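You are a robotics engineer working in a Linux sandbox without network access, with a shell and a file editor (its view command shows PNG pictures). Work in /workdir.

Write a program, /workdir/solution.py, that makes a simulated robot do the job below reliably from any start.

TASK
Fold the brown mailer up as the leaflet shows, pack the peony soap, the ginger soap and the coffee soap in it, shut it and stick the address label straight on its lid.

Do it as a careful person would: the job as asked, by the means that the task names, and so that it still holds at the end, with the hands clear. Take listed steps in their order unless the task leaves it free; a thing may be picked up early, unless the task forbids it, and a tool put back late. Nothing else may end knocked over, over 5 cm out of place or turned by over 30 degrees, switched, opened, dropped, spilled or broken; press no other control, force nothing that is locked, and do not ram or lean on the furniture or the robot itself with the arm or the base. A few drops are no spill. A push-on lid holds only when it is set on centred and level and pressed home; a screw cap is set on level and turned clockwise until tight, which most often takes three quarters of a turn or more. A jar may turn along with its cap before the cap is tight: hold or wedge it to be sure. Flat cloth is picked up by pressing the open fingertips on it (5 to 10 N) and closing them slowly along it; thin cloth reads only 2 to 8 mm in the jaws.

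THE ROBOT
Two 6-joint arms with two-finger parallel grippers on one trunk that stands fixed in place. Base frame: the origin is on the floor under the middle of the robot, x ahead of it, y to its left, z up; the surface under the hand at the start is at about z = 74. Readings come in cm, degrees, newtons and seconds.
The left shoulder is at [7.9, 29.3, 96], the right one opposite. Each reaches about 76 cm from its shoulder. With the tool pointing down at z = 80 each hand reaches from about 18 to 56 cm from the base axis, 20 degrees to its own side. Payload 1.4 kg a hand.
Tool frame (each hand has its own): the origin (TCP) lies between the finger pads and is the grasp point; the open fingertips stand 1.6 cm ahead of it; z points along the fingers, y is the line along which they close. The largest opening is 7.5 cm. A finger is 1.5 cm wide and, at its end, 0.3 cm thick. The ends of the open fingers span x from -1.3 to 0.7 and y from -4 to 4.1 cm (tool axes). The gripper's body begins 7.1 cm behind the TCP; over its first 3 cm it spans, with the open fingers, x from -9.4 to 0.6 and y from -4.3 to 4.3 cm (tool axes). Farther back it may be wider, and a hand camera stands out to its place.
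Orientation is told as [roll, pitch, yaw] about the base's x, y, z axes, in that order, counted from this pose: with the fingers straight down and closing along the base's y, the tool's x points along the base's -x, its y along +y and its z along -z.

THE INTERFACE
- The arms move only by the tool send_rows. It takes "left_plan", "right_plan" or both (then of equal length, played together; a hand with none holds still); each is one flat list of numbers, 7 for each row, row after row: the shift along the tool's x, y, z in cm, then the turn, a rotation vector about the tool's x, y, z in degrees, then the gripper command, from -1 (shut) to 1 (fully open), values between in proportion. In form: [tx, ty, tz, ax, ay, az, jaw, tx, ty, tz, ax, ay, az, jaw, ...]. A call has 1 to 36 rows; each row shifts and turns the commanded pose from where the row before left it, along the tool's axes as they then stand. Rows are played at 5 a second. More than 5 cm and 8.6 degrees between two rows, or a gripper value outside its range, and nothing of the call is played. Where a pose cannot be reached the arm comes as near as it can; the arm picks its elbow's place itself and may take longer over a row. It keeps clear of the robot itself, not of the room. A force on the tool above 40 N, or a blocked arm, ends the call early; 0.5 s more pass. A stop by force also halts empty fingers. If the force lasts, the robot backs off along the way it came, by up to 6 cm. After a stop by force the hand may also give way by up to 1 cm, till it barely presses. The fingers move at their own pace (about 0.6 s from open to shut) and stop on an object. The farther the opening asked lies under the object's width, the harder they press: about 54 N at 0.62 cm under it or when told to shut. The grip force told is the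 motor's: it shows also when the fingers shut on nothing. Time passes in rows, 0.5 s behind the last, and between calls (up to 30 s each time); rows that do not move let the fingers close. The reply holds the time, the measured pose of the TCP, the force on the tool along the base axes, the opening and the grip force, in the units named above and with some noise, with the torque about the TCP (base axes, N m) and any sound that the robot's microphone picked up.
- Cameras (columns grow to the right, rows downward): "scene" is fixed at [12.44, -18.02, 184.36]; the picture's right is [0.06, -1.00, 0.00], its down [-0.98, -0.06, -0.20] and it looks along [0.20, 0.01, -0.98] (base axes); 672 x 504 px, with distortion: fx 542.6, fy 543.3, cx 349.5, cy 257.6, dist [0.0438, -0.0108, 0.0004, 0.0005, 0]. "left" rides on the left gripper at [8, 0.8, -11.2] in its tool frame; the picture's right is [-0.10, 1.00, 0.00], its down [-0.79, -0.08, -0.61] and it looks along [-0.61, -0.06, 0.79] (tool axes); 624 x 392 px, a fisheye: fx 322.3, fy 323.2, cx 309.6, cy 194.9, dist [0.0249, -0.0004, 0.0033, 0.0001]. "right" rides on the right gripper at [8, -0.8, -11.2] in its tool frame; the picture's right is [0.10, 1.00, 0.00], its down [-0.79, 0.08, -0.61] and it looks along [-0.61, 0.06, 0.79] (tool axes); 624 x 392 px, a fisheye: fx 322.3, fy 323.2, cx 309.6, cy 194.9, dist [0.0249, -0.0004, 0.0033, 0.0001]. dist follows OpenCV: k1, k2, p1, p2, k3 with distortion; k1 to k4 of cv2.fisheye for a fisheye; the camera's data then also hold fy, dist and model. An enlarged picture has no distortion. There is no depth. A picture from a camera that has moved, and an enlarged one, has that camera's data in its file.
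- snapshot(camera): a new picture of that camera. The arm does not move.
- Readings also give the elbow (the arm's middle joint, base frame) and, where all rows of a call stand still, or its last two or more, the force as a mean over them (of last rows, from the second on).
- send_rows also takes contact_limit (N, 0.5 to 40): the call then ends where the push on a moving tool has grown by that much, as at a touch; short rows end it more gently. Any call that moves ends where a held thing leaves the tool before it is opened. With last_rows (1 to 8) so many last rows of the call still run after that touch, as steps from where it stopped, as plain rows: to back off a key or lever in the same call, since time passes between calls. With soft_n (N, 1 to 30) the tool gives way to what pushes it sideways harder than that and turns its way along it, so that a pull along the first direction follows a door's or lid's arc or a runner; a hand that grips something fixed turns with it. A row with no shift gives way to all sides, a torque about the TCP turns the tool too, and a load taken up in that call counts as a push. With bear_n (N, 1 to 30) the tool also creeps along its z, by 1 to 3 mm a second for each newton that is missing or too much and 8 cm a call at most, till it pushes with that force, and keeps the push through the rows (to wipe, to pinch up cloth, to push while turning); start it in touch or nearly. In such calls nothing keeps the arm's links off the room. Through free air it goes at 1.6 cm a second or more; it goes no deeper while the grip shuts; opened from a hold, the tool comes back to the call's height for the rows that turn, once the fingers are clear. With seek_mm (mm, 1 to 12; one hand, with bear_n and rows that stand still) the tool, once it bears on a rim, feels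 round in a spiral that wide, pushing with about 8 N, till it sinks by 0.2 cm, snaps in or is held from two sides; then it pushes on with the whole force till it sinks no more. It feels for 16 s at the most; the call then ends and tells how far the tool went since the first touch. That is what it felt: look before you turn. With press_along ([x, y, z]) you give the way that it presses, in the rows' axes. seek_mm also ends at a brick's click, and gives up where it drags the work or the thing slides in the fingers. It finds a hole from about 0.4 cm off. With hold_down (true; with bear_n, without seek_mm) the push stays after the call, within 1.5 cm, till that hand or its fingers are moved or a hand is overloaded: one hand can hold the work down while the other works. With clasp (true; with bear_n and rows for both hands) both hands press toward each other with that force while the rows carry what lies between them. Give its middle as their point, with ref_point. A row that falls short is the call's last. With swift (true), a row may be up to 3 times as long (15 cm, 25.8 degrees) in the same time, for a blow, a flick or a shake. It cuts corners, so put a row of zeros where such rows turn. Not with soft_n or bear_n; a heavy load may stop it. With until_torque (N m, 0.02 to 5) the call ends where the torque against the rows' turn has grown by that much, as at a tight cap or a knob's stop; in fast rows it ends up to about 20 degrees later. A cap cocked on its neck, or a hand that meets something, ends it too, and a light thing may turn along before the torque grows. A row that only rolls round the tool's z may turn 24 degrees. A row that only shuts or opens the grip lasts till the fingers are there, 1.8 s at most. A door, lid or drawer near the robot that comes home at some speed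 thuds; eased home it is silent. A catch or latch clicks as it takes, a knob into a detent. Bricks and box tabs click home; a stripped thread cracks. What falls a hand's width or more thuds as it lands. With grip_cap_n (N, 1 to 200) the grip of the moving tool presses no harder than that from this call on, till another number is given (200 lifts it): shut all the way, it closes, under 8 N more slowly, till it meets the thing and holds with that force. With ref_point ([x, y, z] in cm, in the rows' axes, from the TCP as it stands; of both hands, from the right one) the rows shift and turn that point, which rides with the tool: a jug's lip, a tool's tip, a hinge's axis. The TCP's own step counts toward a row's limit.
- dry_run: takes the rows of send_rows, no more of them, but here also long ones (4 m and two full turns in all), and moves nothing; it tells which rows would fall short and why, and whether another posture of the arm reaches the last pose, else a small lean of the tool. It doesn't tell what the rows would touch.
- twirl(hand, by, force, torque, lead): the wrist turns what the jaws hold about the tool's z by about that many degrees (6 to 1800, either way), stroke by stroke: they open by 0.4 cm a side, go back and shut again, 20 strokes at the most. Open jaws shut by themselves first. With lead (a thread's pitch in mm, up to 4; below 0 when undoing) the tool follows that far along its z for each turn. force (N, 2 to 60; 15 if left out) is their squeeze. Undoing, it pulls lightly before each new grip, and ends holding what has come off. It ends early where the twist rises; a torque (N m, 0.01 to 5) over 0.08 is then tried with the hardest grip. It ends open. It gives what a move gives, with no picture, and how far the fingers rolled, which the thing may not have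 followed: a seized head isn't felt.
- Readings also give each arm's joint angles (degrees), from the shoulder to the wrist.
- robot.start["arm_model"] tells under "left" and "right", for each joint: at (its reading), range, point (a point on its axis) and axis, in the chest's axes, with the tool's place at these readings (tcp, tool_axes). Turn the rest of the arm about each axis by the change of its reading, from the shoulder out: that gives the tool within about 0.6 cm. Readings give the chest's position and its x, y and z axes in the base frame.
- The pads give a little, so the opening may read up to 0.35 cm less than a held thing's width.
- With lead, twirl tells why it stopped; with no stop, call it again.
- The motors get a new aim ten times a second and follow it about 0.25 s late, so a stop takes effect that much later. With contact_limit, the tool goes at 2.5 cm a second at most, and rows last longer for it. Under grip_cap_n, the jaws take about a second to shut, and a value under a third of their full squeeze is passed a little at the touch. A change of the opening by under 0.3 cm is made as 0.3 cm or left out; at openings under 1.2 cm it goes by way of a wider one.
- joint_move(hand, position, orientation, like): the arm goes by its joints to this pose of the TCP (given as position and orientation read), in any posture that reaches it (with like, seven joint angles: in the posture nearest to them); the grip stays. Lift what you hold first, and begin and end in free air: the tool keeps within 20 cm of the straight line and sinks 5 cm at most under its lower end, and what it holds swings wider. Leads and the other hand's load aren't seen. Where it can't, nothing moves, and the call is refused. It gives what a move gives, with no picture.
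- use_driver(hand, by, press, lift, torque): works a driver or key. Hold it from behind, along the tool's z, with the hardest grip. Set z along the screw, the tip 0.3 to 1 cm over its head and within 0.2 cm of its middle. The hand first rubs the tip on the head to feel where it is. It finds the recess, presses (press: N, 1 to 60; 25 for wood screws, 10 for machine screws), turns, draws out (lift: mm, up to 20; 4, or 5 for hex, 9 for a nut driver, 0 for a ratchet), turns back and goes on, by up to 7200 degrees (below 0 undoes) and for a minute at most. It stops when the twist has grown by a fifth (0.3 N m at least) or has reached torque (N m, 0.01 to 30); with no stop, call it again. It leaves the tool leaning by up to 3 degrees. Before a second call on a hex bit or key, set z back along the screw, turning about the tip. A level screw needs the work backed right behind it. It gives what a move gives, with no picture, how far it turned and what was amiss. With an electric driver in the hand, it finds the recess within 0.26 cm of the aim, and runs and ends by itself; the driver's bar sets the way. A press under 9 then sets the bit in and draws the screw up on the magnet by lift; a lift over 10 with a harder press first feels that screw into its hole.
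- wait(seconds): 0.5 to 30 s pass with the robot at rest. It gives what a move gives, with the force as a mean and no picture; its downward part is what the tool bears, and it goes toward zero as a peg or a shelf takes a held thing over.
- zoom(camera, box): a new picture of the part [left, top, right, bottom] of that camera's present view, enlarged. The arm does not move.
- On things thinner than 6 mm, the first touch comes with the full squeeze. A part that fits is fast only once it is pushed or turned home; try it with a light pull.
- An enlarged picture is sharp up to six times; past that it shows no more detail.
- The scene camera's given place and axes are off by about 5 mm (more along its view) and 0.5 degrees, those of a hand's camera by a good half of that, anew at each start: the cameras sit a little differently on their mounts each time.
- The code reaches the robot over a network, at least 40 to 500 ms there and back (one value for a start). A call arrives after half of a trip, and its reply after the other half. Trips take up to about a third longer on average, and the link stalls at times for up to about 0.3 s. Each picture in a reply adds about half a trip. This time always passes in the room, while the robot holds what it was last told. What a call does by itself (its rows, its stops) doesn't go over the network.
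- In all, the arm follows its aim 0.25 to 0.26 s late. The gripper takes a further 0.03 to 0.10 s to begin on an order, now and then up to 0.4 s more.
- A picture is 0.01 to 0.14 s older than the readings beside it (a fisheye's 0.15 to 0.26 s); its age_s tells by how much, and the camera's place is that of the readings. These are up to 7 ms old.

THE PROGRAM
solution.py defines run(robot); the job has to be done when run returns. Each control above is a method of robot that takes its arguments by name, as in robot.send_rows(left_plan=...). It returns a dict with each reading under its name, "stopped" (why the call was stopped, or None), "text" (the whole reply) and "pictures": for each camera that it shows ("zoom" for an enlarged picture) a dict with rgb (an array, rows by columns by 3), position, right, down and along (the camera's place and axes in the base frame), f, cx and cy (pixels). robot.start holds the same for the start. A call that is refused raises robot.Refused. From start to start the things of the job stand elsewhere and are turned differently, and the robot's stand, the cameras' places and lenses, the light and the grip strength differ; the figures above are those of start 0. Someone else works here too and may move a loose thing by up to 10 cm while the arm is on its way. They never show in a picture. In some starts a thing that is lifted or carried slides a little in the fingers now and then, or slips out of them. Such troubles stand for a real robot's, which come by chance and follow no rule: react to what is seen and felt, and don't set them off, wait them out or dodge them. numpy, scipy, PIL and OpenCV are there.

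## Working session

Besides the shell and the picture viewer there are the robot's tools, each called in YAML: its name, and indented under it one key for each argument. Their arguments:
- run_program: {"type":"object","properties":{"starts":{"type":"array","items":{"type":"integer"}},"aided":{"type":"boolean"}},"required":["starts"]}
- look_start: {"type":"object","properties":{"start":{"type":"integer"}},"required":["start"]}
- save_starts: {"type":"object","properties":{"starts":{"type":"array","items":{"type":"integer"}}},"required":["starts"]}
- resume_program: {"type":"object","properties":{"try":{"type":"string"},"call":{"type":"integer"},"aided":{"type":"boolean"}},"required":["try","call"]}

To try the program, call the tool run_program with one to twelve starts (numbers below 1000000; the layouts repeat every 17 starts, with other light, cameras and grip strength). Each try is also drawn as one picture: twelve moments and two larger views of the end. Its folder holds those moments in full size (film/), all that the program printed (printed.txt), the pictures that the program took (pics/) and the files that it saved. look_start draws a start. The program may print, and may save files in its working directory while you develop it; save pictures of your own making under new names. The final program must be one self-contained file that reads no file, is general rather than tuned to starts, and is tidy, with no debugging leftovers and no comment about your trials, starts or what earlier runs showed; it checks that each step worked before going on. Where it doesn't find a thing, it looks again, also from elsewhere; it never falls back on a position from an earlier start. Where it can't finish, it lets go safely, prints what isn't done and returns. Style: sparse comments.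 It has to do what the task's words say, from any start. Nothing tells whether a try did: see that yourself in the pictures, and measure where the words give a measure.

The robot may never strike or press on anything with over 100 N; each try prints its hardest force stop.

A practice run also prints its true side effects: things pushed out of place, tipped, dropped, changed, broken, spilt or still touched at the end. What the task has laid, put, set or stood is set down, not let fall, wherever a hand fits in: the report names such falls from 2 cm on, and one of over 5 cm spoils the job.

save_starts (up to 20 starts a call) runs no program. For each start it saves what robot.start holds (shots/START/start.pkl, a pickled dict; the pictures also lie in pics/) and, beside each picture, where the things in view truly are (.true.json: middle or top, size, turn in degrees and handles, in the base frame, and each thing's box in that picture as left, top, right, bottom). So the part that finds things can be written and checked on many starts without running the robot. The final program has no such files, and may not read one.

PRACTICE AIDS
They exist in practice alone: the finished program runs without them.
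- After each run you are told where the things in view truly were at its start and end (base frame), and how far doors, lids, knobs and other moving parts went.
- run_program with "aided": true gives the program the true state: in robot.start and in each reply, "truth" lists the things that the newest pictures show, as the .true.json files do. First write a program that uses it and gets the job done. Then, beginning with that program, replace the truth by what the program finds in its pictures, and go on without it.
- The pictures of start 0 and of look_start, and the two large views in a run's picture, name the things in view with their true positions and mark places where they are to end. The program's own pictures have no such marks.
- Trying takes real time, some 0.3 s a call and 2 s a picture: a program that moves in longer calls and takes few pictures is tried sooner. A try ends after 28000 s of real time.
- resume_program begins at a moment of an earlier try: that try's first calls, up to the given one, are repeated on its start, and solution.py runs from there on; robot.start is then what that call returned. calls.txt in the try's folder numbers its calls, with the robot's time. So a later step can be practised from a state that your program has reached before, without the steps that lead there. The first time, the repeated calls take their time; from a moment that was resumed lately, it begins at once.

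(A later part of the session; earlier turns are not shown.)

```bash
cd /workdir && cat src/d_mailer.py src/e_track.py
```

```text
# The blank in its own frame (cm): origin under the middle of the base, x toward the lid, y to the left.
CARD = 0.28
HALF_X, HALF_Y, WALL = 5.9, 10.8, 6.75
LID_X, TUCK_X, TUCK_END = 12.65, 24.15, 30.3
TOP_Y, INNER_Y, INNER_END = 17.65, 18.35, 24.82
EAR_Y, EAR_END, WING_Y, WING_END = 10.5, 15.95, 9.73, 15.57


def blank_panels():
    """name: (parent, point on the crease, crease axis, outline)."""
    def both(half):
        return half + [(x, -y) for x, y in half[::-1]]

    notch = [(-12.63 + 1.07 * sin(a), 1.07 * cos(a)) for a in (0, 25, 50, 77)]
    panels = {
        "base": (None, None, None, both([(-HALF_X, HALF_Y), (HALF_X, HALF_Y)])),
        "front": ("base", (-HALF_X, 0), EY, both([(-HALF_X, EAR_Y), (-12.63, EAR_Y)] + notch)),
        "back": ("base", (HALF_X, 0), -EY, both([(HALF_X, EAR_Y), (LID_X, EAR_Y)])),
        "lid": ("back", (LID_X, 0), -EY, both([(LID_X, WING_Y), (TUCK_X, WING_Y)])),
        "tuck": ("lid", (TUCK_X, 0), -EY,
                 both([(TUCK_X, 9.22), (28.1, 9.22), (28.95, 9.05), (29.65, 8.58), (30.13, 7.87), (TUCK_END, 7.0)])),
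    }
    ear = [(6.17, EAR_Y), (6.17, 15.55), (6.57, EAR_END), (10.85, EAR_END), (12.22, 13.5), (12.42, EAR_Y)]
    wing = [(12.95, WING_Y), (13.1, 10.75), (13.55, 11.8), (14.2, 12.7), (15.1, 13.65), (16.3, 14.6),
            (17.8, WING_END), (21.4, WING_END), (23.45, WING_Y)]
    for hand, s in SIDE.items():
        def side(points):
            return [(x, s * y) for x, y in points]

        def strip(y0, x0, y1, x1):
            return side([(-x0, y0), (x0, y0), (x1, y1), (-x1, y1)])

        panels[hand + " outer"] = ("base", (0, s * HALF_Y), s * EX, strip(HALF_Y, 6.02, TOP_Y, 6.02))
        panels[hand + " top"] = (hand + " outer", (0, s * TOP_Y), s * EX, strip(TOP_Y, 5.62, INNER_Y, 5.6))
        panels[hand + " inner"] = (hand + " top", (0, s * INNER_Y), s * EX, strip(INNER_Y, 5.6, INNER_END, 5.33))
        panels[hand + " front ear"] = ("front", (0, s * EAR_Y), s * EX, side([(-x, y) for x, y in ear]))
        panels[hand + " back ear"] = ("back", (0, s * EAR_Y), s * EX, side(ear))
        panels[hand + " wing"] = ("lid", (0, s * WING_Y), s * EX, side(wing))
    return panels


PANELS = blank_panels()
NAMES = list(PANELS)
CREASES = NAMES[1:]


def fold(angles):
    """For each panel, the map from flat coordinates to the folded mailer's."""
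    frames = {"base": np.eye(4)}
    for name in CREASES:
        parent, point, axis, _ = PANELS[name]
        frames[name] = frames[parent] @ turn_about(vec(*point, CARD / 2), axis, angles.get(name, 0.0))
    return frames


def moved_by(name):
    return [] if name == "base" else [name] + moved_by(PANELS[name][0])


def sides_of(outline):
    """Start, end and outward normal of each side of a polygon."""
    a = np.array(outline, float)
    b = np.roll(a, -1, axis=0)
    t = unit(b - a) * np.sign(np.sum(a[:, 0] * b[:, 1] - a[:, 1] * b[:, 0]))
    return a, b, np.column_stack([t[:, 1], -t[:, 0]])


def panel_bounds():
    """Each panel's convex outline as rows of (normal, distance)."""
    bounds = np.tile(vec(0, 0, 1), (len(NAMES), 12, 1))
    for k, name in enumerate(NAMES):
        a, _, n = sides_of(cv2.convexHull(np.float32(PANELS[name][3]))[:, 0])
        bounds[k, :len(a)] = np.column_stack([n, dot(a, n)])
    return bounds


BOUNDS = panel_bounds()


def depth_in(points):
    """How far flat points (..., panel, 2) lie inside their panels."""
    return np.min(BOUNDS[..., 2] - dot(points[..., None, :], BOUNDS[..., :2]), axis=-1)


def edge_samples(step=0.7):
    """Points along all panel outlines: panel, place, outward normal, and the panel across a crease or -1."""
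    rows = []
    for k, name in enumerate(NAMES):
        for a, b, n in zip(*sides_of(PANELS[name][3])):
            count = max(1, int(norm(b - a) / step))
            for s in (np.arange(count) + 0.5) / count:
                p = a + s * (b - a)
                across = np.flatnonzero(depth_in(np.tile(p + 0.05 * n, (len(NAMES), 1))) > 0)
                rows.append((k, *p, 0, *n, 0, across[0] if len(across) else -1))
    rows = np.array(rows)
    return rows[:, 0].astype(int), rows[:, 1:4], rows[:, 4:7], rows[:, 7].astype(int)


EDGE_PANEL, EDGE_POINT, EDGE_NORMAL, EDGE_ACROSS = edge_samples()
CARRIES = np.array([[c in moved_by(name) for c in CREASES] for name in NAMES], float)


def edge_points(angles, outward=0.0):
    """Points along the panels' edges, for the mailer in a given shape."""
    F = np.array(list(fold(angles).values()))[EDGE_PANEL]
    return dot(F[:, :3, :3], (EDGE_POINT + outward * EDGE_NORMAL)[:, None]) + F[:, :3, 3]


def hits(frames, eye, points):
    """For each ray from eye through a point and each panel: where it meets it, in units of the point's range."""
    back = np.array([inv(F) for F in frames])
    origin = back[:, :3, :3] @ eye + back[:, :3, 3]
    ray = np.einsum("kij,nj->nki", back[:, :3, :3], points - eye)
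    t = (CARD / 2 - origin[:, 2]) / np.where(np.abs(ray[..., 2]) < 1e-9, 1e-9, ray[..., 2])
    inside = depth_in(origin[:, :2] + t[..., None] * ray[..., :2]) > 0
    return np.where(inside & (t > 0), t, np.inf)


def box_corners(x, y, z):
    return np.array([(a, b, c) for a in x for b in y for c in z], float)


def hand_parts(hand, opening):
    """The hand as convex pieces in its tool frame."""
    finger = [(1.6, -0.4, 0.25), (0.0, -1.4, 0.45), (-1.7, -3.0, 0.7), (-5.5, -6.8, 2.3), (-7.1, -7.6, 2.3)]
    parts = []
    for s in (1, -1):
        rings = [box_corners((x, 0.65), (s * opening / 2, s * (opening / 2 + thick)), (z,)) for z, x, thick in finger]
        parts += [np.vstack(rings[:3]), np.vstack(rings[2:])]
    y = 0.8 * SIDE[hand]
    return parts + [box_corners((-9.4, 0.6), (-4.3, 4.3), (-7.1, -10.1)),
                    box_corners((-7.6, -1.2), (-3.2, 3.2), (-10.1, -20.0)),
                    np.vstack([box_corners((-1.5,), (-1.2, 1.2), (-11, -14)), box_corners((9,), (y - 1, y + 1), (-13, -15))]),
                    box_corners((6.3, 11.5), (y - 2.2, y + 2.2), (-10.2, -15.5))]


def hand_points(hand, opening):
    """Points spread over the hand, in its tool frame."""
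    points = np.vstack([(part + (part[:, None] - part) * s).reshape(-1, 3)
                        for part in hand_parts(hand, opening) for s in (0, 1 / 3)])
    points = points[np.argsort(-norm(points - (-2, 0, -9)))]
    return points[np.unique(np.round(points / 2.2), axis=0, return_index=True)[1]]


def signed(image):
    return np.clip(2 * image - 1, -1, 1)


class View:
    """A picture prepared for telling card and other things from the blue table; source is the camera that took it."""

    def __init__(self, source, picture, arms):
        self.source = source
        self.camera = Camera(picture)
        self.given = self.camera.T
        self.q = arms[source].kin.solve(self.given @ inv(arms[source].eye))[0] if source in HANDS else None
        smooth = cv2.GaussianBlur(self.camera.rgb.astype(np.float32), (0, 0), 0.8)
        self.warm = (smooth[..., 0] - smooth[..., 2]) / (smooth.sum(axis=2) + 60)
        self.light = np.log(smooth.sum(axis=2) + 40)
        self.camera.T = arms[source].camera_pose(self.q)[0] if source in HANDS else self.given
        self.mask_robot(arms, 45 if source in HANDS else 200)
        clear = self.hidden == 0
        red = np.log((smooth[..., 0] + 15) / (smooth[..., 2] + 15))
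        red -= np.percentile(red[clear], 10)
        self.glare = self.light - np.percentile(self.light[clear & (red < 0.06)], 70)
        self.foreign = signed(np.maximum(red - 0.06, 0.4 * (self.glare - 0.3)) / 0.28)

    def values(self, image, points):
        """An image's values at points in the room; NaN where they are out of view."""
        uv = self.camera.project(points)
        u, v = np.moveaxis(np.int32(np.clip(uv + 0.5, 0, self.camera.size - 1)), -1, 0)
        return np.where(self.camera.inside(uv) & (self.hidden[v, u] == 0), image[v, u], np.nan)

    def without(self, place, angles):
        """The map of what isn't table, with the mailer left out."""
        image, uv = self.foreign.copy(), np.int32(self.camera.project(apply(place, edge_points(angles, 0.25))))
        for k in range(len(NAMES)):
            cv2.fillPoly(image, [uv[EDGE_PANEL == k]], 0.0)
        return image

    def mask_robot(self, arms, beyond):
        """Marks where the robot is in the picture, as far as it is nearer than beyond."""
        cam = self.camera
        mask = np.zeros(cam.rgb.shape[:2], np.uint8)
        for hand in HANDS:
            arm = arms[hand]
            T = arm.at if hand != self.source else cam.T @ inv(nudged(arm.eye, arm.error[Arm.MOUNT]))
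            parts = [apply(T, part) for part in hand_parts(hand, arm.width)]
            if hand == self.source:
                parts = parts[:5]
            else:
                joints = arm.kin.joints(arm.q)[0]
                cube = box_corners(*[(-3.3, 3.3)] * 3)
                parts += [np.vstack([a + cube, b + cube]) for a, b in zip(joints[1:4], joints[2:5])]
            for part in parts:
                local = apply(inv(cam.T), np.vstack([part, (part[:, None] + part).reshape(-1, 3) / 2]))
                if local[:, 2].min() > -2 and norm(local).min() < beyond:
                    cv2.fillConvexPoly(mask, cv2.convexHull(np.int32(cam.pixels(local))), 1)
        self.hidden = cv2.dilate(mask, np.ones((7, 7), np.uint8))

    def along(self, image, uv, normal, offsets):
        grid = np.float32(uv[:, None] + normal[:, None] * offsets[:, None])
        return cv2.remap(image, grid[..., 0], grid[..., 1], cv2.INTER_LINEAR, borderMode=cv2.BORDER_REPLICATE)


def find_fingertip(rgb, guess):
    """The pixel of a dark fingertip against a bright ground, or None."""
    u, v = np.int32(guess)
    patch = np.float32(rgb[v - 18:v + 26, u - 20:u + 20].max(axis=2))
    patch = cv2.resize(patch, None, fx=4, fy=4, interpolation=cv2.INTER_CUBIC)
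    dark, bright = np.percentile(patch[-24:], 15), np.median(patch[:64])
    if bright < 1.8 * dark + 20:
        return None
    labels = cv2.connectedComponents(np.uint8(patch < (dark + bright) / 2))[1]
    ys, xs = np.nonzero(labels == np.bincount(labels[-16:].ravel(), minlength=2)[1:].argmax() + 1)
    end = ys < ys.min() + 16
    if ys.min() == 0 or np.ptp(xs[end]) > 40:
        return None
    return vec(u - 20, v - 18) + (vec(xs[end].mean(), ys.min()) + 0.5) / 4 - 0.5


def visible_edges(camera, place, angles):
    """The mailer's edges that a camera sees: pixel, normal, slopes of the pixel's offset, and their kind."""
    folded = fold(angles)
    frames = np.array([place @ folded[name] for name in NAMES])
    eye = camera.T[:3, 3]
    R = frames[EDGE_PANEL, :3, :3]
    middle = dot(R, (EDGE_POINT + CARD / 2 * EZ)[:, None]) + frames[EDGE_PANEL, :3, 3]
    outward, up = dot(R, EDGE_NORMAL[:, None]), R[:, :, 2]
    facing = dot(unit(eye - middle), up)
    P = middle + up * np.sign(facing)[:, None] * CARD / 2
    uv = camera.project(P)
    keep = camera.inside(uv, 5) & (np.abs(facing) > 0.12) & ((P - eye) @ camera.T[:3, 2] > 2)
    index = np.flatnonzero(keep)
    t = hits(frames, eye, P[index] - 0.15 * outward[index])
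    t[np.arange(len(index)), EDGE_PANEL[index]] = np.inf
    index = index[t.min(axis=1) > 1]
    P, uv, outward, up = P[index], uv[index], outward[index], up[index]
    tangent = unit(camera.project(P + 0.05 * np.cross(up, outward)) - uv)
    normal = tangent[:, ::-1] * (1, -1)
    normal *= np.sign(dot(normal, camera.project(P + 0.05 * outward) - uv))[:, None]
    push = np.column_stack([dot(camera.project(P + 0.02 * e) - uv, normal) / 0.02 for e in np.eye(3)])
    aside = unit(push)
    against_card = np.isfinite(hits(frames, eye, P + 0.5 * aside).min(axis=1))

    def turning(point, axes):
        return np.radians(np.cross(P - point, push) @ axes.T)

    creases = np.zeros((len(P), len(CREASES)))
    for k, name in enumerate(CREASES):
        F = frames[k + 1]
        creases[:, k] = turning(apply(F, (*PANELS[name][1], CARD / 2)), F[:3, :3] @ PANELS[name][2])
    creases *= CARRIES[EDGE_PANEL[index]]
    slopes = np.hstack([push, turning(place[:3, 3], np.eye(3)), creases, -push, -turning(eye, np.eye(3))])
    across = EDGE_ACROSS[index]
    bend = dot(frames[across, :3, 2], up)
    useful = (across < 0) | (bend < 0.85)
    return uv[useful], normal[useful], slopes[useful], against_card[useful], index[useful]


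def edge_strength(view, uv, normal, against_card, reach):
    """How much each offset along the normal looks like the expected edge."""
    offsets = np.arange(-reach - 1.5, reach + 1.6, 0.5)
    warm, light = (view.along(image, uv, normal, offsets) for image in (view.warm, view.light))
    cooler, darker = warm[:, :-6] - warm[:, 6:], light[:, :-6] - light[:, 6:]
    strength = np.where(against_card[:, None], np.abs(darker) / 0.25, cooler / 0.16)
    strength *= np.clip(warm[:, :-6] / 0.08, 0, 1)
    return offsets[3:-3], strength * (view.along(view.hidden, uv, normal, offsets[3:-3]) == 0)


def support(view, place, angles):
    """How well a picture bears out the edges of a mailer in this place and shape."""
    uv, normal, _, against_card, _ = visible_edges(view.camera, place, angles)
    if not len(uv):
        return 0.0
    offsets, strength = edge_strength(view, uv, normal, against_card, 4)
    found = np.max(np.clip(strength, 0, 1) * np.exp(-0.5 * (offsets / 3.0) ** 2), axis=1)
    return np.sum((found - 0.3) * (view.along(view.hidden, uv, normal, np.zeros(1))[:, 0] == 0))


class Tracker:
    """Kalman filter over the mailer's place and creases and the errors of the arms and cameras."""

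    PLACE, ANGLES, OWN = slice(0, 6), slice(6, 22), 22
    BLOCK = {"left": slice(22, 52), "right": slice(52, 82), "scene": slice(82, 88)}

    def __init__(self, arms):
        self.arms = arms
        self.place = on_table(0, 0, 0)
        self.angles = dict.fromkeys(CREASES, 0.0)
        self.scene_error = np.zeros(6)
        self.cov = np.diag(np.r_[2, 2, 0.01, 0.01, 0.01, 4, [0.1] * 16, Arm.SPREAD, Arm.SPREAD, [0.5] * 3, [0.4] * 3] ** 2)
        self.seen_from = {h: arms[h].q for h in HANDS}
        for hand in HANDS:
            q = arms[hand].kin.solve(pose((38, 12 * SIDE[hand], 82), TOOL_DOWN))[0]
            slopes = np.zeros((3, len(self.cov)))
            slopes[:, self.BLOCK[hand]][:, :24] = arms[hand].model(q, 0.0, True)[1][:3]
            self.measure(slopes, np.zeros(3), 0.45)

    def measure(self, slopes, surprise, sigma):
        gain = self.cov @ slopes.T @ np.linalg.inv(slopes @ self.cov @ slopes.T + sigma ** 2 * np.eye(len(slopes)))
        self.shift(gain @ surprise)
        self.cov -= gain @ slopes @ self.cov

    def shift(self, d):
        self.place = nudged(self.place, d[self.PLACE])
        self.angles = {name: self.angles[name] + x for name, x in zip(CREASES, d[self.ANGLES])}
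        self.scene_error += d[self.BLOCK["scene"]]
        for hand in HANDS:
            self.arms[hand].error += d[self.BLOCK[hand]]

    def forget(self, k, sigma):
        self.cov[k, :] = self.cov[:, k] = 0
        self.cov[k, k] = sigma ** 2

    def expect(self, angles, sigma):
        for name, angle in angles.items():
            self.angles[name] = float(angle)
            self.forget(6 + CREASES.index(name), sigma)

    def may_have_moved(self, far, turn):
        self.cov[[0, 1, 5], [0, 1, 5]] += vec(far, far, turn) ** 2

    def age(self, hand):
        """The part of an arm's error that its model doesn't cover fades as the arm moves on."""
        arm, first = self.arms[hand], self.BLOCK[hand].start
        k = np.arange(first, first + 30)[Arm.PASSING]
        keep = 0.9 * np.exp(-norm(arm.q - self.seen_from[hand]) / 60)
        arm.error[Arm.PASSING] *= keep
        self.cov[k, :] *= keep
        self.cov[:, k] *= keep
        self.cov[k, k] += (1 - keep ** 2) * Arm.SPREAD[Arm.PASSING] ** 2
        self.seen_from[hand] = arm.q

    def fit_mount(self, hand, views):
        """Places the hand's camera by where the open fingertips appear in its pictures."""
        arm, cam = self.arms[hand], views[0].camera
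        columns = np.arange(len(self.cov))[self.BLOCK[hand]][Arm.MOUNT]
        for tip in (vec(0.6, 3.98, 1.6), vec(0.6, -3.98, 1.6)):
            def pixel(change):
                return cam.pixels(apply(inv(nudged(arm.eye, arm.error[Arm.MOUNT] + change)), tip))

            found = [find_fingertip(view.camera.rgb, pixel(0)) for view in views]
            found = [uv for uv in found if uv is not None and norm(uv - pixel(0)) < 17]
            if found:
                slopes = np.zeros((2, len(self.cov)))
                slopes[:, columns] = np.transpose([(pixel(0.01 * e) - pixel(0)) / 0.01 for e in np.eye(6)])
                self.measure(slopes, np.median(found, axis=0) - pixel(0), 0.8)

    def camera_pose(self, view):
        if view.source == "scene":
            return nudged(view.given, self.scene_error), np.eye(6)
        return self.arms[view.source].camera_pose(view.q)

    def fit(self, views, shapes=()):
        """Brings the estimate in line with the pictures, in that one of several shapes which they bear out best.

        Returns for each panel how many of its edge points were found and how many were expected.
        """
        for hand in {view.source for view in views} & set(HANDS):
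            self.age(hand)
        G = [np.eye(self.OWN, len(self.cov))]
        poses = []
        for view in views:
            T, slopes = self.camera_pose(view)
            G.append(np.zeros((6, len(self.cov))))
            G[-1][:, self.BLOCK[view.source]] = slopes
            poses.append(T)
            view.camera.T = T
            view.mask_robot(self.arms, norm(T[:3, 3] - self.place[:3, 3]) + 12)
        G = np.vstack(G)
        if shapes:
            self.expect(shapes[0], 3)
            doubtful = np.any([CARRIES[:, CREASES.index(name)] for name in shapes[0]], axis=0)
            y = self.align(views, poses, G @ self.cov @ G.T + 1e-4 * np.eye(len(G)), doubtful)[0]
            place = nudged(self.place, y[self.PLACE])
            angles = {name: self.angles[name] + x for name, x in zip(CREASES, y[self.ANGLES])}
            self.scores = [sum(support(view, place, {**angles, **shape}) for view in views) for shape in shapes]
            self.expect(shapes[np.argmax(self.scores)], 3)
        prior = G @ self.cov @ G.T + 1e-4 * np.eye(len(G))
        y, info, found = self.align(views, poses, prior)
        gain = self.cov @ G.T @ np.linalg.inv(prior)
        self.shift(gain @ y)
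        targets = [nudged(T, d) for T, d in zip(poses, y[self.OWN:].reshape(-1, 6))]
        left = [twist_between(self.camera_pose(view)[0], T) for view, T in zip(views, targets)]
        self.shift(gain @ np.concatenate([np.zeros(self.OWN), *left]))
        self.cov -= gain @ (prior - np.linalg.inv(info)) @ gain.T
        self.cov = (self.cov + self.cov.T) / 2
        for view in views:
            view.camera.T = self.camera_pose(view)[0]
        return found

    def align(self, views, poses, prior, ignored=np.zeros(len(NAMES), bool)):
        y, stiff = np.zeros(len(prior)), np.linalg.inv(prior)
        for trust in (1, 0.8, 0.6, 0.4, 0.25, 0.12, 0.05, 0, 0):
            place = nudged(self.place, y[self.PLACE])
            angles = {name: self.angles[name] + x for name, x in zip(CREASES, y[self.ANGLES])}
            rows = []
            for k, (view, T) in enumerate(zip(views, poses)):
                own = slice(self.OWN + 6 * k, self.OWN + 6 * k + 6)
                view.camera.T = nudged(T, y[own])
                uv, normal, slopes, against_card, index = visible_edges(view.camera, place, angles)
                if not len(uv):
                    continue
                J = np.zeros((len(uv), len(y)))
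                J[:, :self.OWN], J[:, own] = slopes[:, :self.OWN], slopes[:, self.OWN:]
                spread = np.minimum(trust * np.sqrt(dot(J @ prior, J)), 22) + 1.3
                offsets, strength = edge_strength(view, uv, normal, against_card, np.ceil(2.2 * spread.max()))
                peaks = strength * (strength >= ndimage.maximum_filter1d(strength, 3, axis=1))
                score = np.minimum(peaks, 1.2) * np.exp(-0.35 * (offsets / spread[:, None]) ** 2)
                best = np.argmax(score * (np.abs(offsets) < 2.2 * spread[:, None]), axis=1)
                n = np.arange(len(uv))
                a, b, c = (strength[n, np.clip(best + i, 0, len(offsets) - 1)] for i in (-1, 0, 1))
                d = offsets[best] + 0.25 * np.clip((c - a) / np.maximum(2 * b - a - c, 1e-6), -1, 1)
                weight = np.clip((peaks[n, best] - 0.2) / 0.6, 0, 1) * (np.abs(d) < 2.2 * spread)
                free = (view.along(view.hidden, uv, normal, np.zeros(1))[:, 0] == 0) & ~ignored[EDGE_PANEL[index]]
                rows.append((J[free], d[free], weight[free], spread[free], index[free]))
                view.last = uv[free], normal[free], d[free], weight[free]
            if not rows:
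                return 0 * y, stiff, {}
            J, d, weight, spread, index = (np.concatenate(part) for part in zip(*rows))
            step = np.zeros(len(y))
            for _ in range(6):
                w = weight / (1 + ((d - J @ step) / (0.6 * spread)) ** 2) / (spread + 0.5) ** 2
                info = stiff + J.T @ (J * w[:, None])
                step = np.linalg.solve(info, J.T @ (w * d) - stiff @ y)
            y += step
        good = (weight > 0.2) & (np.abs(d - J @ step) < 1.5)
        panel = EDGE_PANEL[index]
        return y, info, {name: (int(good[panel == k].sum()), int(np.sum(panel == k))) for k, name in enumerate(NAMES)}
```

```bash
cd /workdir && cat src/f_find.py src/g_room.py src/h_job.py
```

```text
SOAP = vec(7.6, 4.6, 2.0)
LABEL, LABEL_Z = vec(6.0, 9.0), 7.6


def shares(view, image, where, *groups):
    """For each spot and each group of a thing's points, the sum of an image's values there over the group's size."""
    cuts = np.cumsum([len(group) for group in groups])[:-1]
    out = []
    for part in np.array_split(where, len(where) // 2000 + 1):
        values = np.nan_to_num(view.values(image, laid_at(part, np.vstack(groups))))
        out.append([v.mean(axis=1) for v in np.split(values, cuts, axis=1)])
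    return np.hstack(out)


def border(size, offset, z, count=5):
    """Points along the four sides of a rectangle, offset outward."""
    a, b, n = sides_of(box_corners((-1, 1), (-1, 1), (0,))[[0, 1, 3, 2], :2] * size[:2] / 2)
    points = a[:, None] + (b - a)[:, None] * (np.arange(count)[:, None] + 0.5) / count + offset * n[:, None]
    return np.dstack([points, np.full((4, count), z)])


def mailer_scores(views, place, angles, where):
    """How well the pictures show card inside the mailer's outline and none outside, for each spot."""
    frames = np.array(list(fold(angles).values()))
    inner, outer = edge_points(angles, -1.3), edge_points(angles, 1.5)
    score = 0
    for view in views:
        eye = apply(inv(place), view.camera.T[:3, 3])
        rim = np.flatnonzero(np.isinf(hits(frames, eye, outer).min(axis=1)))[::3]
        if len(rim):
            card = signed(np.minimum(view.warm - 0.09, 0.45 - view.warm) / 0.08)
            inside, outside = shares(view, card, where, inner[rim], outer[rim])
            score = score + (inside - outside) / 2
    return score


def find_blank(views):
    """Where the flat blank lies, and how well the pictures bear that out."""
    where = spots((24, 62, 2.5), (-20, 32, 2.5), (-180, 174, 6))
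    for far, step, turn in ((2, 1, 6), (1, 0.5, 2), (0, 1, 0)):
        scores = mailer_scores(views, on_table(40, 0, 0), {}, where)
        where = spots_round(where[np.argmax(scores)], far, step, turn, 2 * step)
    return where[0], scores.max()


def fit_soap(view, image, spot):
    """Refines a soap's spot by its silhouette. Returns the spot and how well it fits."""
    for far, turn in ((1.5, 15), (0.6, 6), (0.24, 2.4)):
        eye = apply(inv(on_table(*spot)), view.camera.T[:3, 3])
        corners = box_corners(*[(-x / 2, x / 2) for x in SOAP[:2]], (0, SOAP[2]))
        shadow = eye + (corners - eye) * eye[2] / (eye[2] - corners[:, 2:])
        a, b, n = sides_of(cv2.convexHull(np.float32(shadow[:, :2]))[:, 0])
        rim = [(p + s * unit(q - p), m) for p, q, m in zip(a, b, n) for s in np.arange(0.3, norm(q - p), 0.6)]
        points, normals = np.pad(np.swapaxes(rim, 0, 1), ((0, 0), (0, 0), (0, 1)))
        where = spots_round(spot, far, far / 3, turn, turn / 3)
        groups = [np.vstack([points + s * x * normals for x in (0.15, 0.3, 0.3 + far / 2)]) for s in (-1, 1)]
        inside, outside = shares(view, image, where, *groups)
        spot = where[np.argmax(inside - outside)]
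    return spot, np.max(inside - outside) / 2


def soap_kind(view, spot):
    """Tells the soaps apart by the colour of their ends against that of the paper band."""
    ends, band = (laid_at(spot, box_corners(x, (-1.6, -0.8, 0, 0.8, 1.6), (SOAP[2],)))
                  for x in ((-3.3, -2.8, 2.8, 3.3), (-1.4, -0.7, 0, 0.7, 1.4)))
    ends, band = (np.array([view.values(c + 10.0, points) for c in np.moveaxis(view.camera.rgb, -1, 0)]) for points in (ends, band))
    if min(np.isfinite(ends[0]).sum(), np.isfinite(band[0]).sum()) < 8:
        return None
    red, green, blue = np.log(np.nanmedian(ends, axis=1) / np.nanpercentile(band, 70, axis=1))
    if red < -0.42:
        return "coffee" if blue < red - 0.15 else None
    if blue < green - 0.18:
        return "ginger"
    return "peony" if green < min(red, blue) - 0.03 and green < -0.08 else None


def find_soaps(view, image, where):
    """For each soap that a picture shows at one of the given spots: how well it fits, and its spot."""
    top = box_corners((-3.1, -1.6, 0, 1.6, 3.1), (-1.6, 0, 1.6), (SOAP[2],))
    inside, *sides = shares(view, image, where, top, *border(SOAP, 1.8, SOAP[2] / 2))
    scores, found = np.minimum(inside, 0.3 * inside - 0.7 * np.mean(sides, axis=0)), {}
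    for _ in range(6):
        if scores.max() < 0.4:
            break
        spot, fit = fit_soap(view, image, where[np.argmax(scores)])
        scores[norm(where[:, :2] - where[np.argmax(scores), :2]) < 4] = 0
        kind = soap_kind(view, spot)
        if kind and fit > found.get(kind, (0.45,))[0]:
            found[kind] = fit, spot
    return found


def find_label(view, where):
    """The likeliest spot of the label, white with the dark feeder behind it, and how well it fits."""
    white, dark = signed((view.glare + 0.25) / 0.7), signed(np.minimum(-view.glare / 0.4, (0.13 - view.warm) / 0.08))
    behind = box_corners((5, 7, 9), (-3.5, 0, 3.5), (LABEL_Z,))
    inside, outside = border(LABEL, -0.7, LABEL_Z, 7), border(LABEL, 1.0, LABEL_Z)
    for step in (0.5, 0.25, 0.1):
        parts = shares(view, white, where, *inside, *outside)
        scores = np.sort(parts[:4] - parts[4:], axis=0)[:3].mean(axis=0) / 2
        scores = np.minimum(scores, 0.2 + shares(view, dark, where, behind)[0])
        best = where[np.argmax(scores)]
        where = spots_round(best, 2 * step, step, 16 * step, 8 * step)
    return best, scores.max()


def fit_label(view, T, spread):
    """Refines the label's pose by its outline, bright against dark. Returns the pose and the share of it that was found."""
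    a, b, n = sides_of(box_corners((-1, 1), (-1, 1), (0,))[[0, 1, 3, 2], :2] * LABEL / 2)
    points = np.column_stack([np.concatenate([a + s * (b - a) for s in np.linspace(0.06, 0.94, 16)]), np.zeros(64)])
    along, outward = (np.column_stack([np.tile(v, (16, 1)), np.zeros(64)]) for v in (unit(b - a), n))
    y = np.zeros(6)

    def pixels(y, offset=0):
        return view.camera.project(apply(nudged(T, y), points + offset))

    for reach in (22, 14, 8, 4, 3):
        uv = pixels(y)
        normal = unit(pixels(y, 0.05 * along) - uv)[:, ::-1] * (1, -1)
        normal *= np.sign(dot(normal, pixels(y, 0.05 * outward) - uv))[:, None]
        offsets = np.arange(-reach - 8, reach + 8.1, 0.5)
        light = np.exp(view.along(view.light, uv, normal, offsets))
        beyond = ndimage.maximum_filter1d(light, 12, axis=1)[:, 25:-7]
        step = (light[:, 13:-19] - np.maximum(light[:, 19:-13], beyond)) / np.percentile(light, 90)
        d = offsets[16:-16][np.argmax(step + 0.5 * (light[:, 13:-19] - light[:, 19:-13]) / np.percentile(light, 90), axis=1)]
        free = view.camera.inside(uv, 4) & (view.along(view.hidden, uv, normal, offsets[::8]).max(axis=1) == 0)
        seen = free & (step.max(axis=1) > 0.12)
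        found = uv + d[:, None] * normal

        def misfit(y):
            return np.r_[dot(pixels(y) - found, normal)[seen], y / spread]

        fit = optimize.least_squares(misfit, y, loss="cauchy", f_scale=max(1.0, reach / 5))
        y = fit.x
    return nudged(T, y), np.sum(np.abs(fit.fun[:-6]) < 1.2) / len(points)


class Block:
    """An upright box on the table, given by its extent in a frame."""

    def __init__(self, frame, x, y, height):
        self.back, self.low, self.high = inv(frame), vec(x[0], y[0], -9), vec(x[1], y[1], height)

    def distance(self, points):
        local = apply(self.back, points)
        out = np.maximum(self.low - local, local - self.high)
        return norm(np.maximum(out, 0)) + np.minimum(out.max(axis=-1), 0)


def soap_block(spot):
    return Block(on_table(*spot), *[(-x / 2, x / 2) for x in SOAP[:2]], SOAP[2])


def feeder_block(label):
    return Block(on_table(*spot_of(label)), (-3.0, 11.4), (-6.0, 6.0), LABEL_Z + 0.2)


def box_blocks(place, open_lid=True):
    walls = Block(place, (-HALF_X - 0.3, HALF_X + 0.3), (-HALF_Y - 0.2, HALF_Y + 0.2), 7.1)
    return [walls, Block(place, (HALF_X - 0.6, HALF_X + 1.2), (-WING_END, WING_END), 25)][:1 + open_lid]


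class Room:
    """The table from above: its front and left edge, and what stands on it."""

    CORNER = vec(0, -70)

    def __init__(self, views, place, soaps, label):
        cells = laid_at(np.zeros(3), spots((0, 99, 1), (-70, 69, 1), (0, 0, 1))).reshape(100, 140, 3)
        votes = np.nan_to_num([view.values(view.foreign, cells) for view in views])
        bare = ndimage.binary_opening(votes.min(axis=0) < -0.5, iterations=2)
        known = [soap_block(spot).distance(cells) < 4 for spot in soaps] + [feeder_block(label).distance(cells) < 3]
        known.append(depth_in(apply(inv(place), cells)[..., None, :2]).max(axis=-1) > -2.5)
        parts = ndimage.label(bare | np.any(known, axis=0))[0]
        free = parts == np.bincount(parts[parts > 0]).argmax()
        bare &= free & (votes.sum(axis=0) < -0.3)
        self.front = np.percentile(np.argmax(bare, axis=0)[bare.any(axis=0)], 25) - 0.5
        self.left = 69.5 - np.percentile(np.argmax(bare[:, ::-1], axis=1)[bare.any(axis=1)], 30)
        free |= (cells[..., 0] < self.front + 2.5) | (cells[..., 1] > self.left - 2.5)
        self.open = ndimage.distance_transform_edt(ndimage.binary_closing(np.pad(free, 4, "edge"), iterations=2)[4:-4, 4:-4]) - 0.5
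        self.feeder = feeder_block(label)

    def inset(self, points):
        """How far points lie inside the table's edges."""
        return np.minimum(points[..., 0] - self.front, self.left - points[..., 1])

    def clearance(self, points, blocks=()):
        """The least distance of each set of points from all that stands on the table."""
        i, j = np.moveaxis(np.int32(np.clip(points[..., :2] - self.CORNER + 0.5, 0, np.subtract(self.open.shape, 1))), -1, 0)
        least = np.maximum(self.open[i, j], points[..., 2] - TABLE - 16).min(axis=-1)
        for block in (self.feeder, *blocks):
            low = (points[..., 2] < TABLE + block.high[2] + 3).reshape(-1, points.shape[-2]).any(axis=0)
            least = np.minimum(least, block.distance(points[..., low, :]).min(axis=-1, initial=9))
        return np.minimum(least, points[..., 0].min(axis=-1) - 14)


def facing(along, closing):
    """Tool axes for fingers that point along one direction and close along another."""
    z = unit(along)
    y = unit(closing - z * dot(z, np.asarray(closing, float)))
    return np.column_stack([np.cross(y, z), y, z])


def tilted(yaw=0.0, lean=0.0, toward=0.0):
    """Tool axes: fingers down, turned by yaw, then leant so that they point toward a compass direction."""
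    return rot(rot(EZ, toward) @ -EY, lean) @ rot(EZ, yaw) @ TOOL_DOWN


def tip_of(T, opening, finger):
    """Where a fingertip (1 or -1 along the tool's y, 0 for the middle) is."""
    return apply(T, (0.3, finger * (opening / 2 + 0.12) if finger else 0, 1.6))


def touch(place, R, opening=None, finger=0, force=(0, 0, 0), torque=(0, 0, 0)):
    """The step that puts a fingertip at a place."""
    tip = tip_of(np.eye(4), opening, finger)
    return Step(pose(np.asarray(place, float) - R @ tip, R), opening, force, tip, torque)


def lifted(step, by, opening=None):
    return Step(shifted(step.T, by), step.opening if opening is None else opening)


def backed(step, by, opening=None):
    return lifted(step, -by * step.T[:3, 2], opening)


def both(path):
    return dict.fromkeys(HANDS, path)


def sweep(start, end, step=10):
    return np.linspace(start, end, int(np.ceil(abs(end - start) / step)) + 1)


def own(hand, name):
    """A panel's name, given its name in the mirror image that the hand's steps are written in."""
    return re.sub("left|right", lambda m: hand if m.group() == "left" else OTHER[hand], name)


PARK = touch((2, 16, 13), tilted(-80, 22, -85), OPEN)
OVERSEE = touch((-3, 17, 12), tilted(-30, 27, -40), OPEN)
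REST = touch((33, 34, 95), tilted(-20, 10, 0), OPEN)
SURVEY = [touch((32, 19, 97), tilted(-30, 10, 0), OPEN), touch((42, 30, 94), tilted(-85, 26, 0), OPEN),
          touch((42, 35, 95), tilted(0, 14, 0), OPEN), touch((40, 45, 93), tilted(-70, 28, 35), OPEN),
          touch((47, 25, 96), tilted(-40, 30, 0), OPEN), touch((30, 38, 95), tilted(-50, 8, 0), OPEN)]
SOAP_SPOTS = spots((18, 76, 1.2), (-14, 56, 1.2), (0, 165, 15))
LABEL_SPOTS = spots((22, 64, 1.5), (-54, -8, 1.5), (-60, 60, 10))
SOAPS = ("peony", "ginger", "coffee")
EASY = 14.0


class Job:
    """What is known of the things on the table, and the means to look and move in the mailer's frame.

    Steps in that frame are written for the left hand and mirrored for the right.
    """

    def __init__(self, robot):
        self.robot = robot
        self.arms = Arms(robot)
        self.track = Tracker(self.arms)
        self.room = self.label = None
        self.soaps, self.locked, self.packed, self.shifts = {}, [], [], []
        self.shut = self.labelled = False

    @property
    def place(self):
        return self.track.place

    @property
    def angles(self):
        return self.track.angles

    def picture(self, hand):
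        return View(hand, self.robot.snapshot(camera=hand)["pictures"][hand], self.arms)

    def look(self, *hands, shapes=()):
        """Brings the mailer's estimate up to date. Returns False where it lay somewhere else than expected."""
        self.views = [self.picture(hand) for hand in hands]
        spot = spot_of(self.place)
        where = spots_round(spot, 12, 1.5, 24, 4)
        scores = mailer_scores(self.views, self.place, self.angles, where)
        near = scores[np.all(np.abs(where - spot) < (2, 2, 5), axis=1)].max()
        stayed = near > 0.65 * scores.max() or scores.max() < 0.15
        if not stayed:
            self.track.place = on_table(*where[np.argmax(scores)])
            self.track.may_have_moved(1.5, 4)
        self.found = self.track.fit(self.views, shapes)
        S(self, 'seek %.2f %.2f' % (near, scores.max()), [])
        return stayed

    def measure(self, hand, name, angles):
        self.look(hand, shapes=[{name: a} for a in angles])
        return self.angles[name]

    def move(self, paths, **options):
        paths = {h: [step.mirrored(SIDE[h]) for step in as_steps(p)] for h, p in paths.items()}
        return self.arms.move(paths, self.place, **options)

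    def local(self, hand, step):
        """A step in the base frame as it is written in the mailer's."""
        return step.placed(inv(self.place)).mirrored(SIDE[hand])

    def at(self, hand):
        return self.local(hand, Step(self.arms[hand].at)).T

    def step(self, hand):
        return self.local(hand, self.arms[hand].step)

    def angles_for(self, hand):
        """The creases' angles as they are in the mirror image that the hand's steps are written in."""
        return {name: self.angles[own(hand, name)] for name in CREASES}

    def travel(self, goals, height=9.5):
        """Moves hands over the mailer, with the fingertips at least this high on the way."""
        paths = {}
        for hand, goal in goals.items():
            here = Step(self.at(hand), self.arms[hand].step.opening)
            if np.any(gap(self.step(hand).T, goal.T) > (0.3, 1)) or here.opening != goal.opening:
                paths[hand] = [lifted(s, EZ * max(0, height + 1.6 - s.T[2, 3])) for s in (here, goal)] + [goal]
        if paths:
            self.move(paths, rest=2)

    def rest(self, *hands):
        self.travel({h: self.local(h, REST.mirrored(SIDE[h])) for h in hands})

    def margin(self, hand, path):
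        return min(self.arms[hand].margin(self.place @ step.mirrored(SIDE[hand]).T) for step in as_steps(path))

    def ease(self, keys, where, blocks=()):
        """How much hand poses have to spare, for each of many spots of their frame: in degrees of joint travel,
        with a centimetre of room counted as five degrees."""
        frames, least = on_table(*where.T), np.full(len(where), EASY)
        keys = [(hand, step.mirrored(SIDE[hand])) for hand, step in keys]
        for hand, step in keys:
            least = np.minimum(least, self.arms[hand].margin(frames @ step.T))
        for hand, step in keys:
            live = least > -15
            points = laid_at(where[live], apply(step.T, hand_points(hand, step.opening)))
            spare = 5 * self.room.clearance(points, blocks)
            for tip in (tip_of(step.T, step.opening, finger) for finger in (1, -1)):
                if tip[2] < 0.55:
                    inset = self.room.inset(laid_at(where[live], [tip])[:, 0])
                    spare = np.minimum(spare, 5 * np.maximum(inset, -inset - 1.5))
            least[live] = np.minimum(least[live], spare)
        return least


def sight_soaps(job, views, kinds):
    """Notes where the wanted soaps lie, each from the picture that shows it best."""
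    seen = [find_soaps(view, view.without(job.place, job.angles), SOAP_SPOTS) for view in views]
    for kind in kinds:
        fits = [found[kind] for found in seen if kind in found]
        if fits:
            job.soaps[kind] = max(fits, key=lambda fit: fit[0])[1]


def sight_label(view, where):
    """The label's pose on its feeder and how well it fits."""
    spot, score = find_label(view, where)
    T, share = fit_label(view, shifted(on_table(*spot), LABEL_Z * EZ), vec(2, 2, 0.5, 1.5, 1.5, 8))
    return T, score * share


def survey(job):
    """Looks the table over till the blank, the soaps and the label are found."""
    job.arms.move({h: shifted(job.arms[h].goal, 2 * EZ) for h in HANDS})
    views, placed, labels = [], False, []
    for k, step in enumerate(SURVEY):
        job.arms.move({h: step.mirrored(SIDE[h]) for h in HANDS}, rest=3)
        views += [job.picture(h) for h in HANDS]
        if k < 2:
            continue
        if not placed:
            spot, score = find_blank(views)
            if score < 0.4:
                continue
            placed, job.track.place = True, on_table(*spot)
            for hand in HANDS:
                job.track.fit_mount(hand, [view for view in views if view.source == hand])
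            job.found = job.track.fit(views)
        fresh = views[2 * len(labels):]
        sight_soaps(job, fresh[::2], [kind for kind in SOAPS if kind not in job.soaps])
        labels += [sight_label(view, LABEL_SPOTS) for view in fresh[1::2]]
        job.label, fit = max(labels, key=lambda label: label[1])
        if len(job.soaps) == len(SOAPS) and fit > 0.33:
            job.room = Room(views, job.place, job.soaps.values(), job.label)
            return
    raise Failed("the blank, the label or a soap was not found")


def calibrate(job):
    """Looks at the blank from close by in several postures, to learn the arms' errors."""
    for yaw, lean, *tip in ((-80, 15, 0, 17, 12), (-20, 10, -1, 14, 11), (-110, 30, 2, 13, 10), (-60, 20, 1, 16, 12)):
        job.travel(both(touch(tip, tilted(yaw, lean, -60), OPEN)))
        job.look(*HANDS)
```

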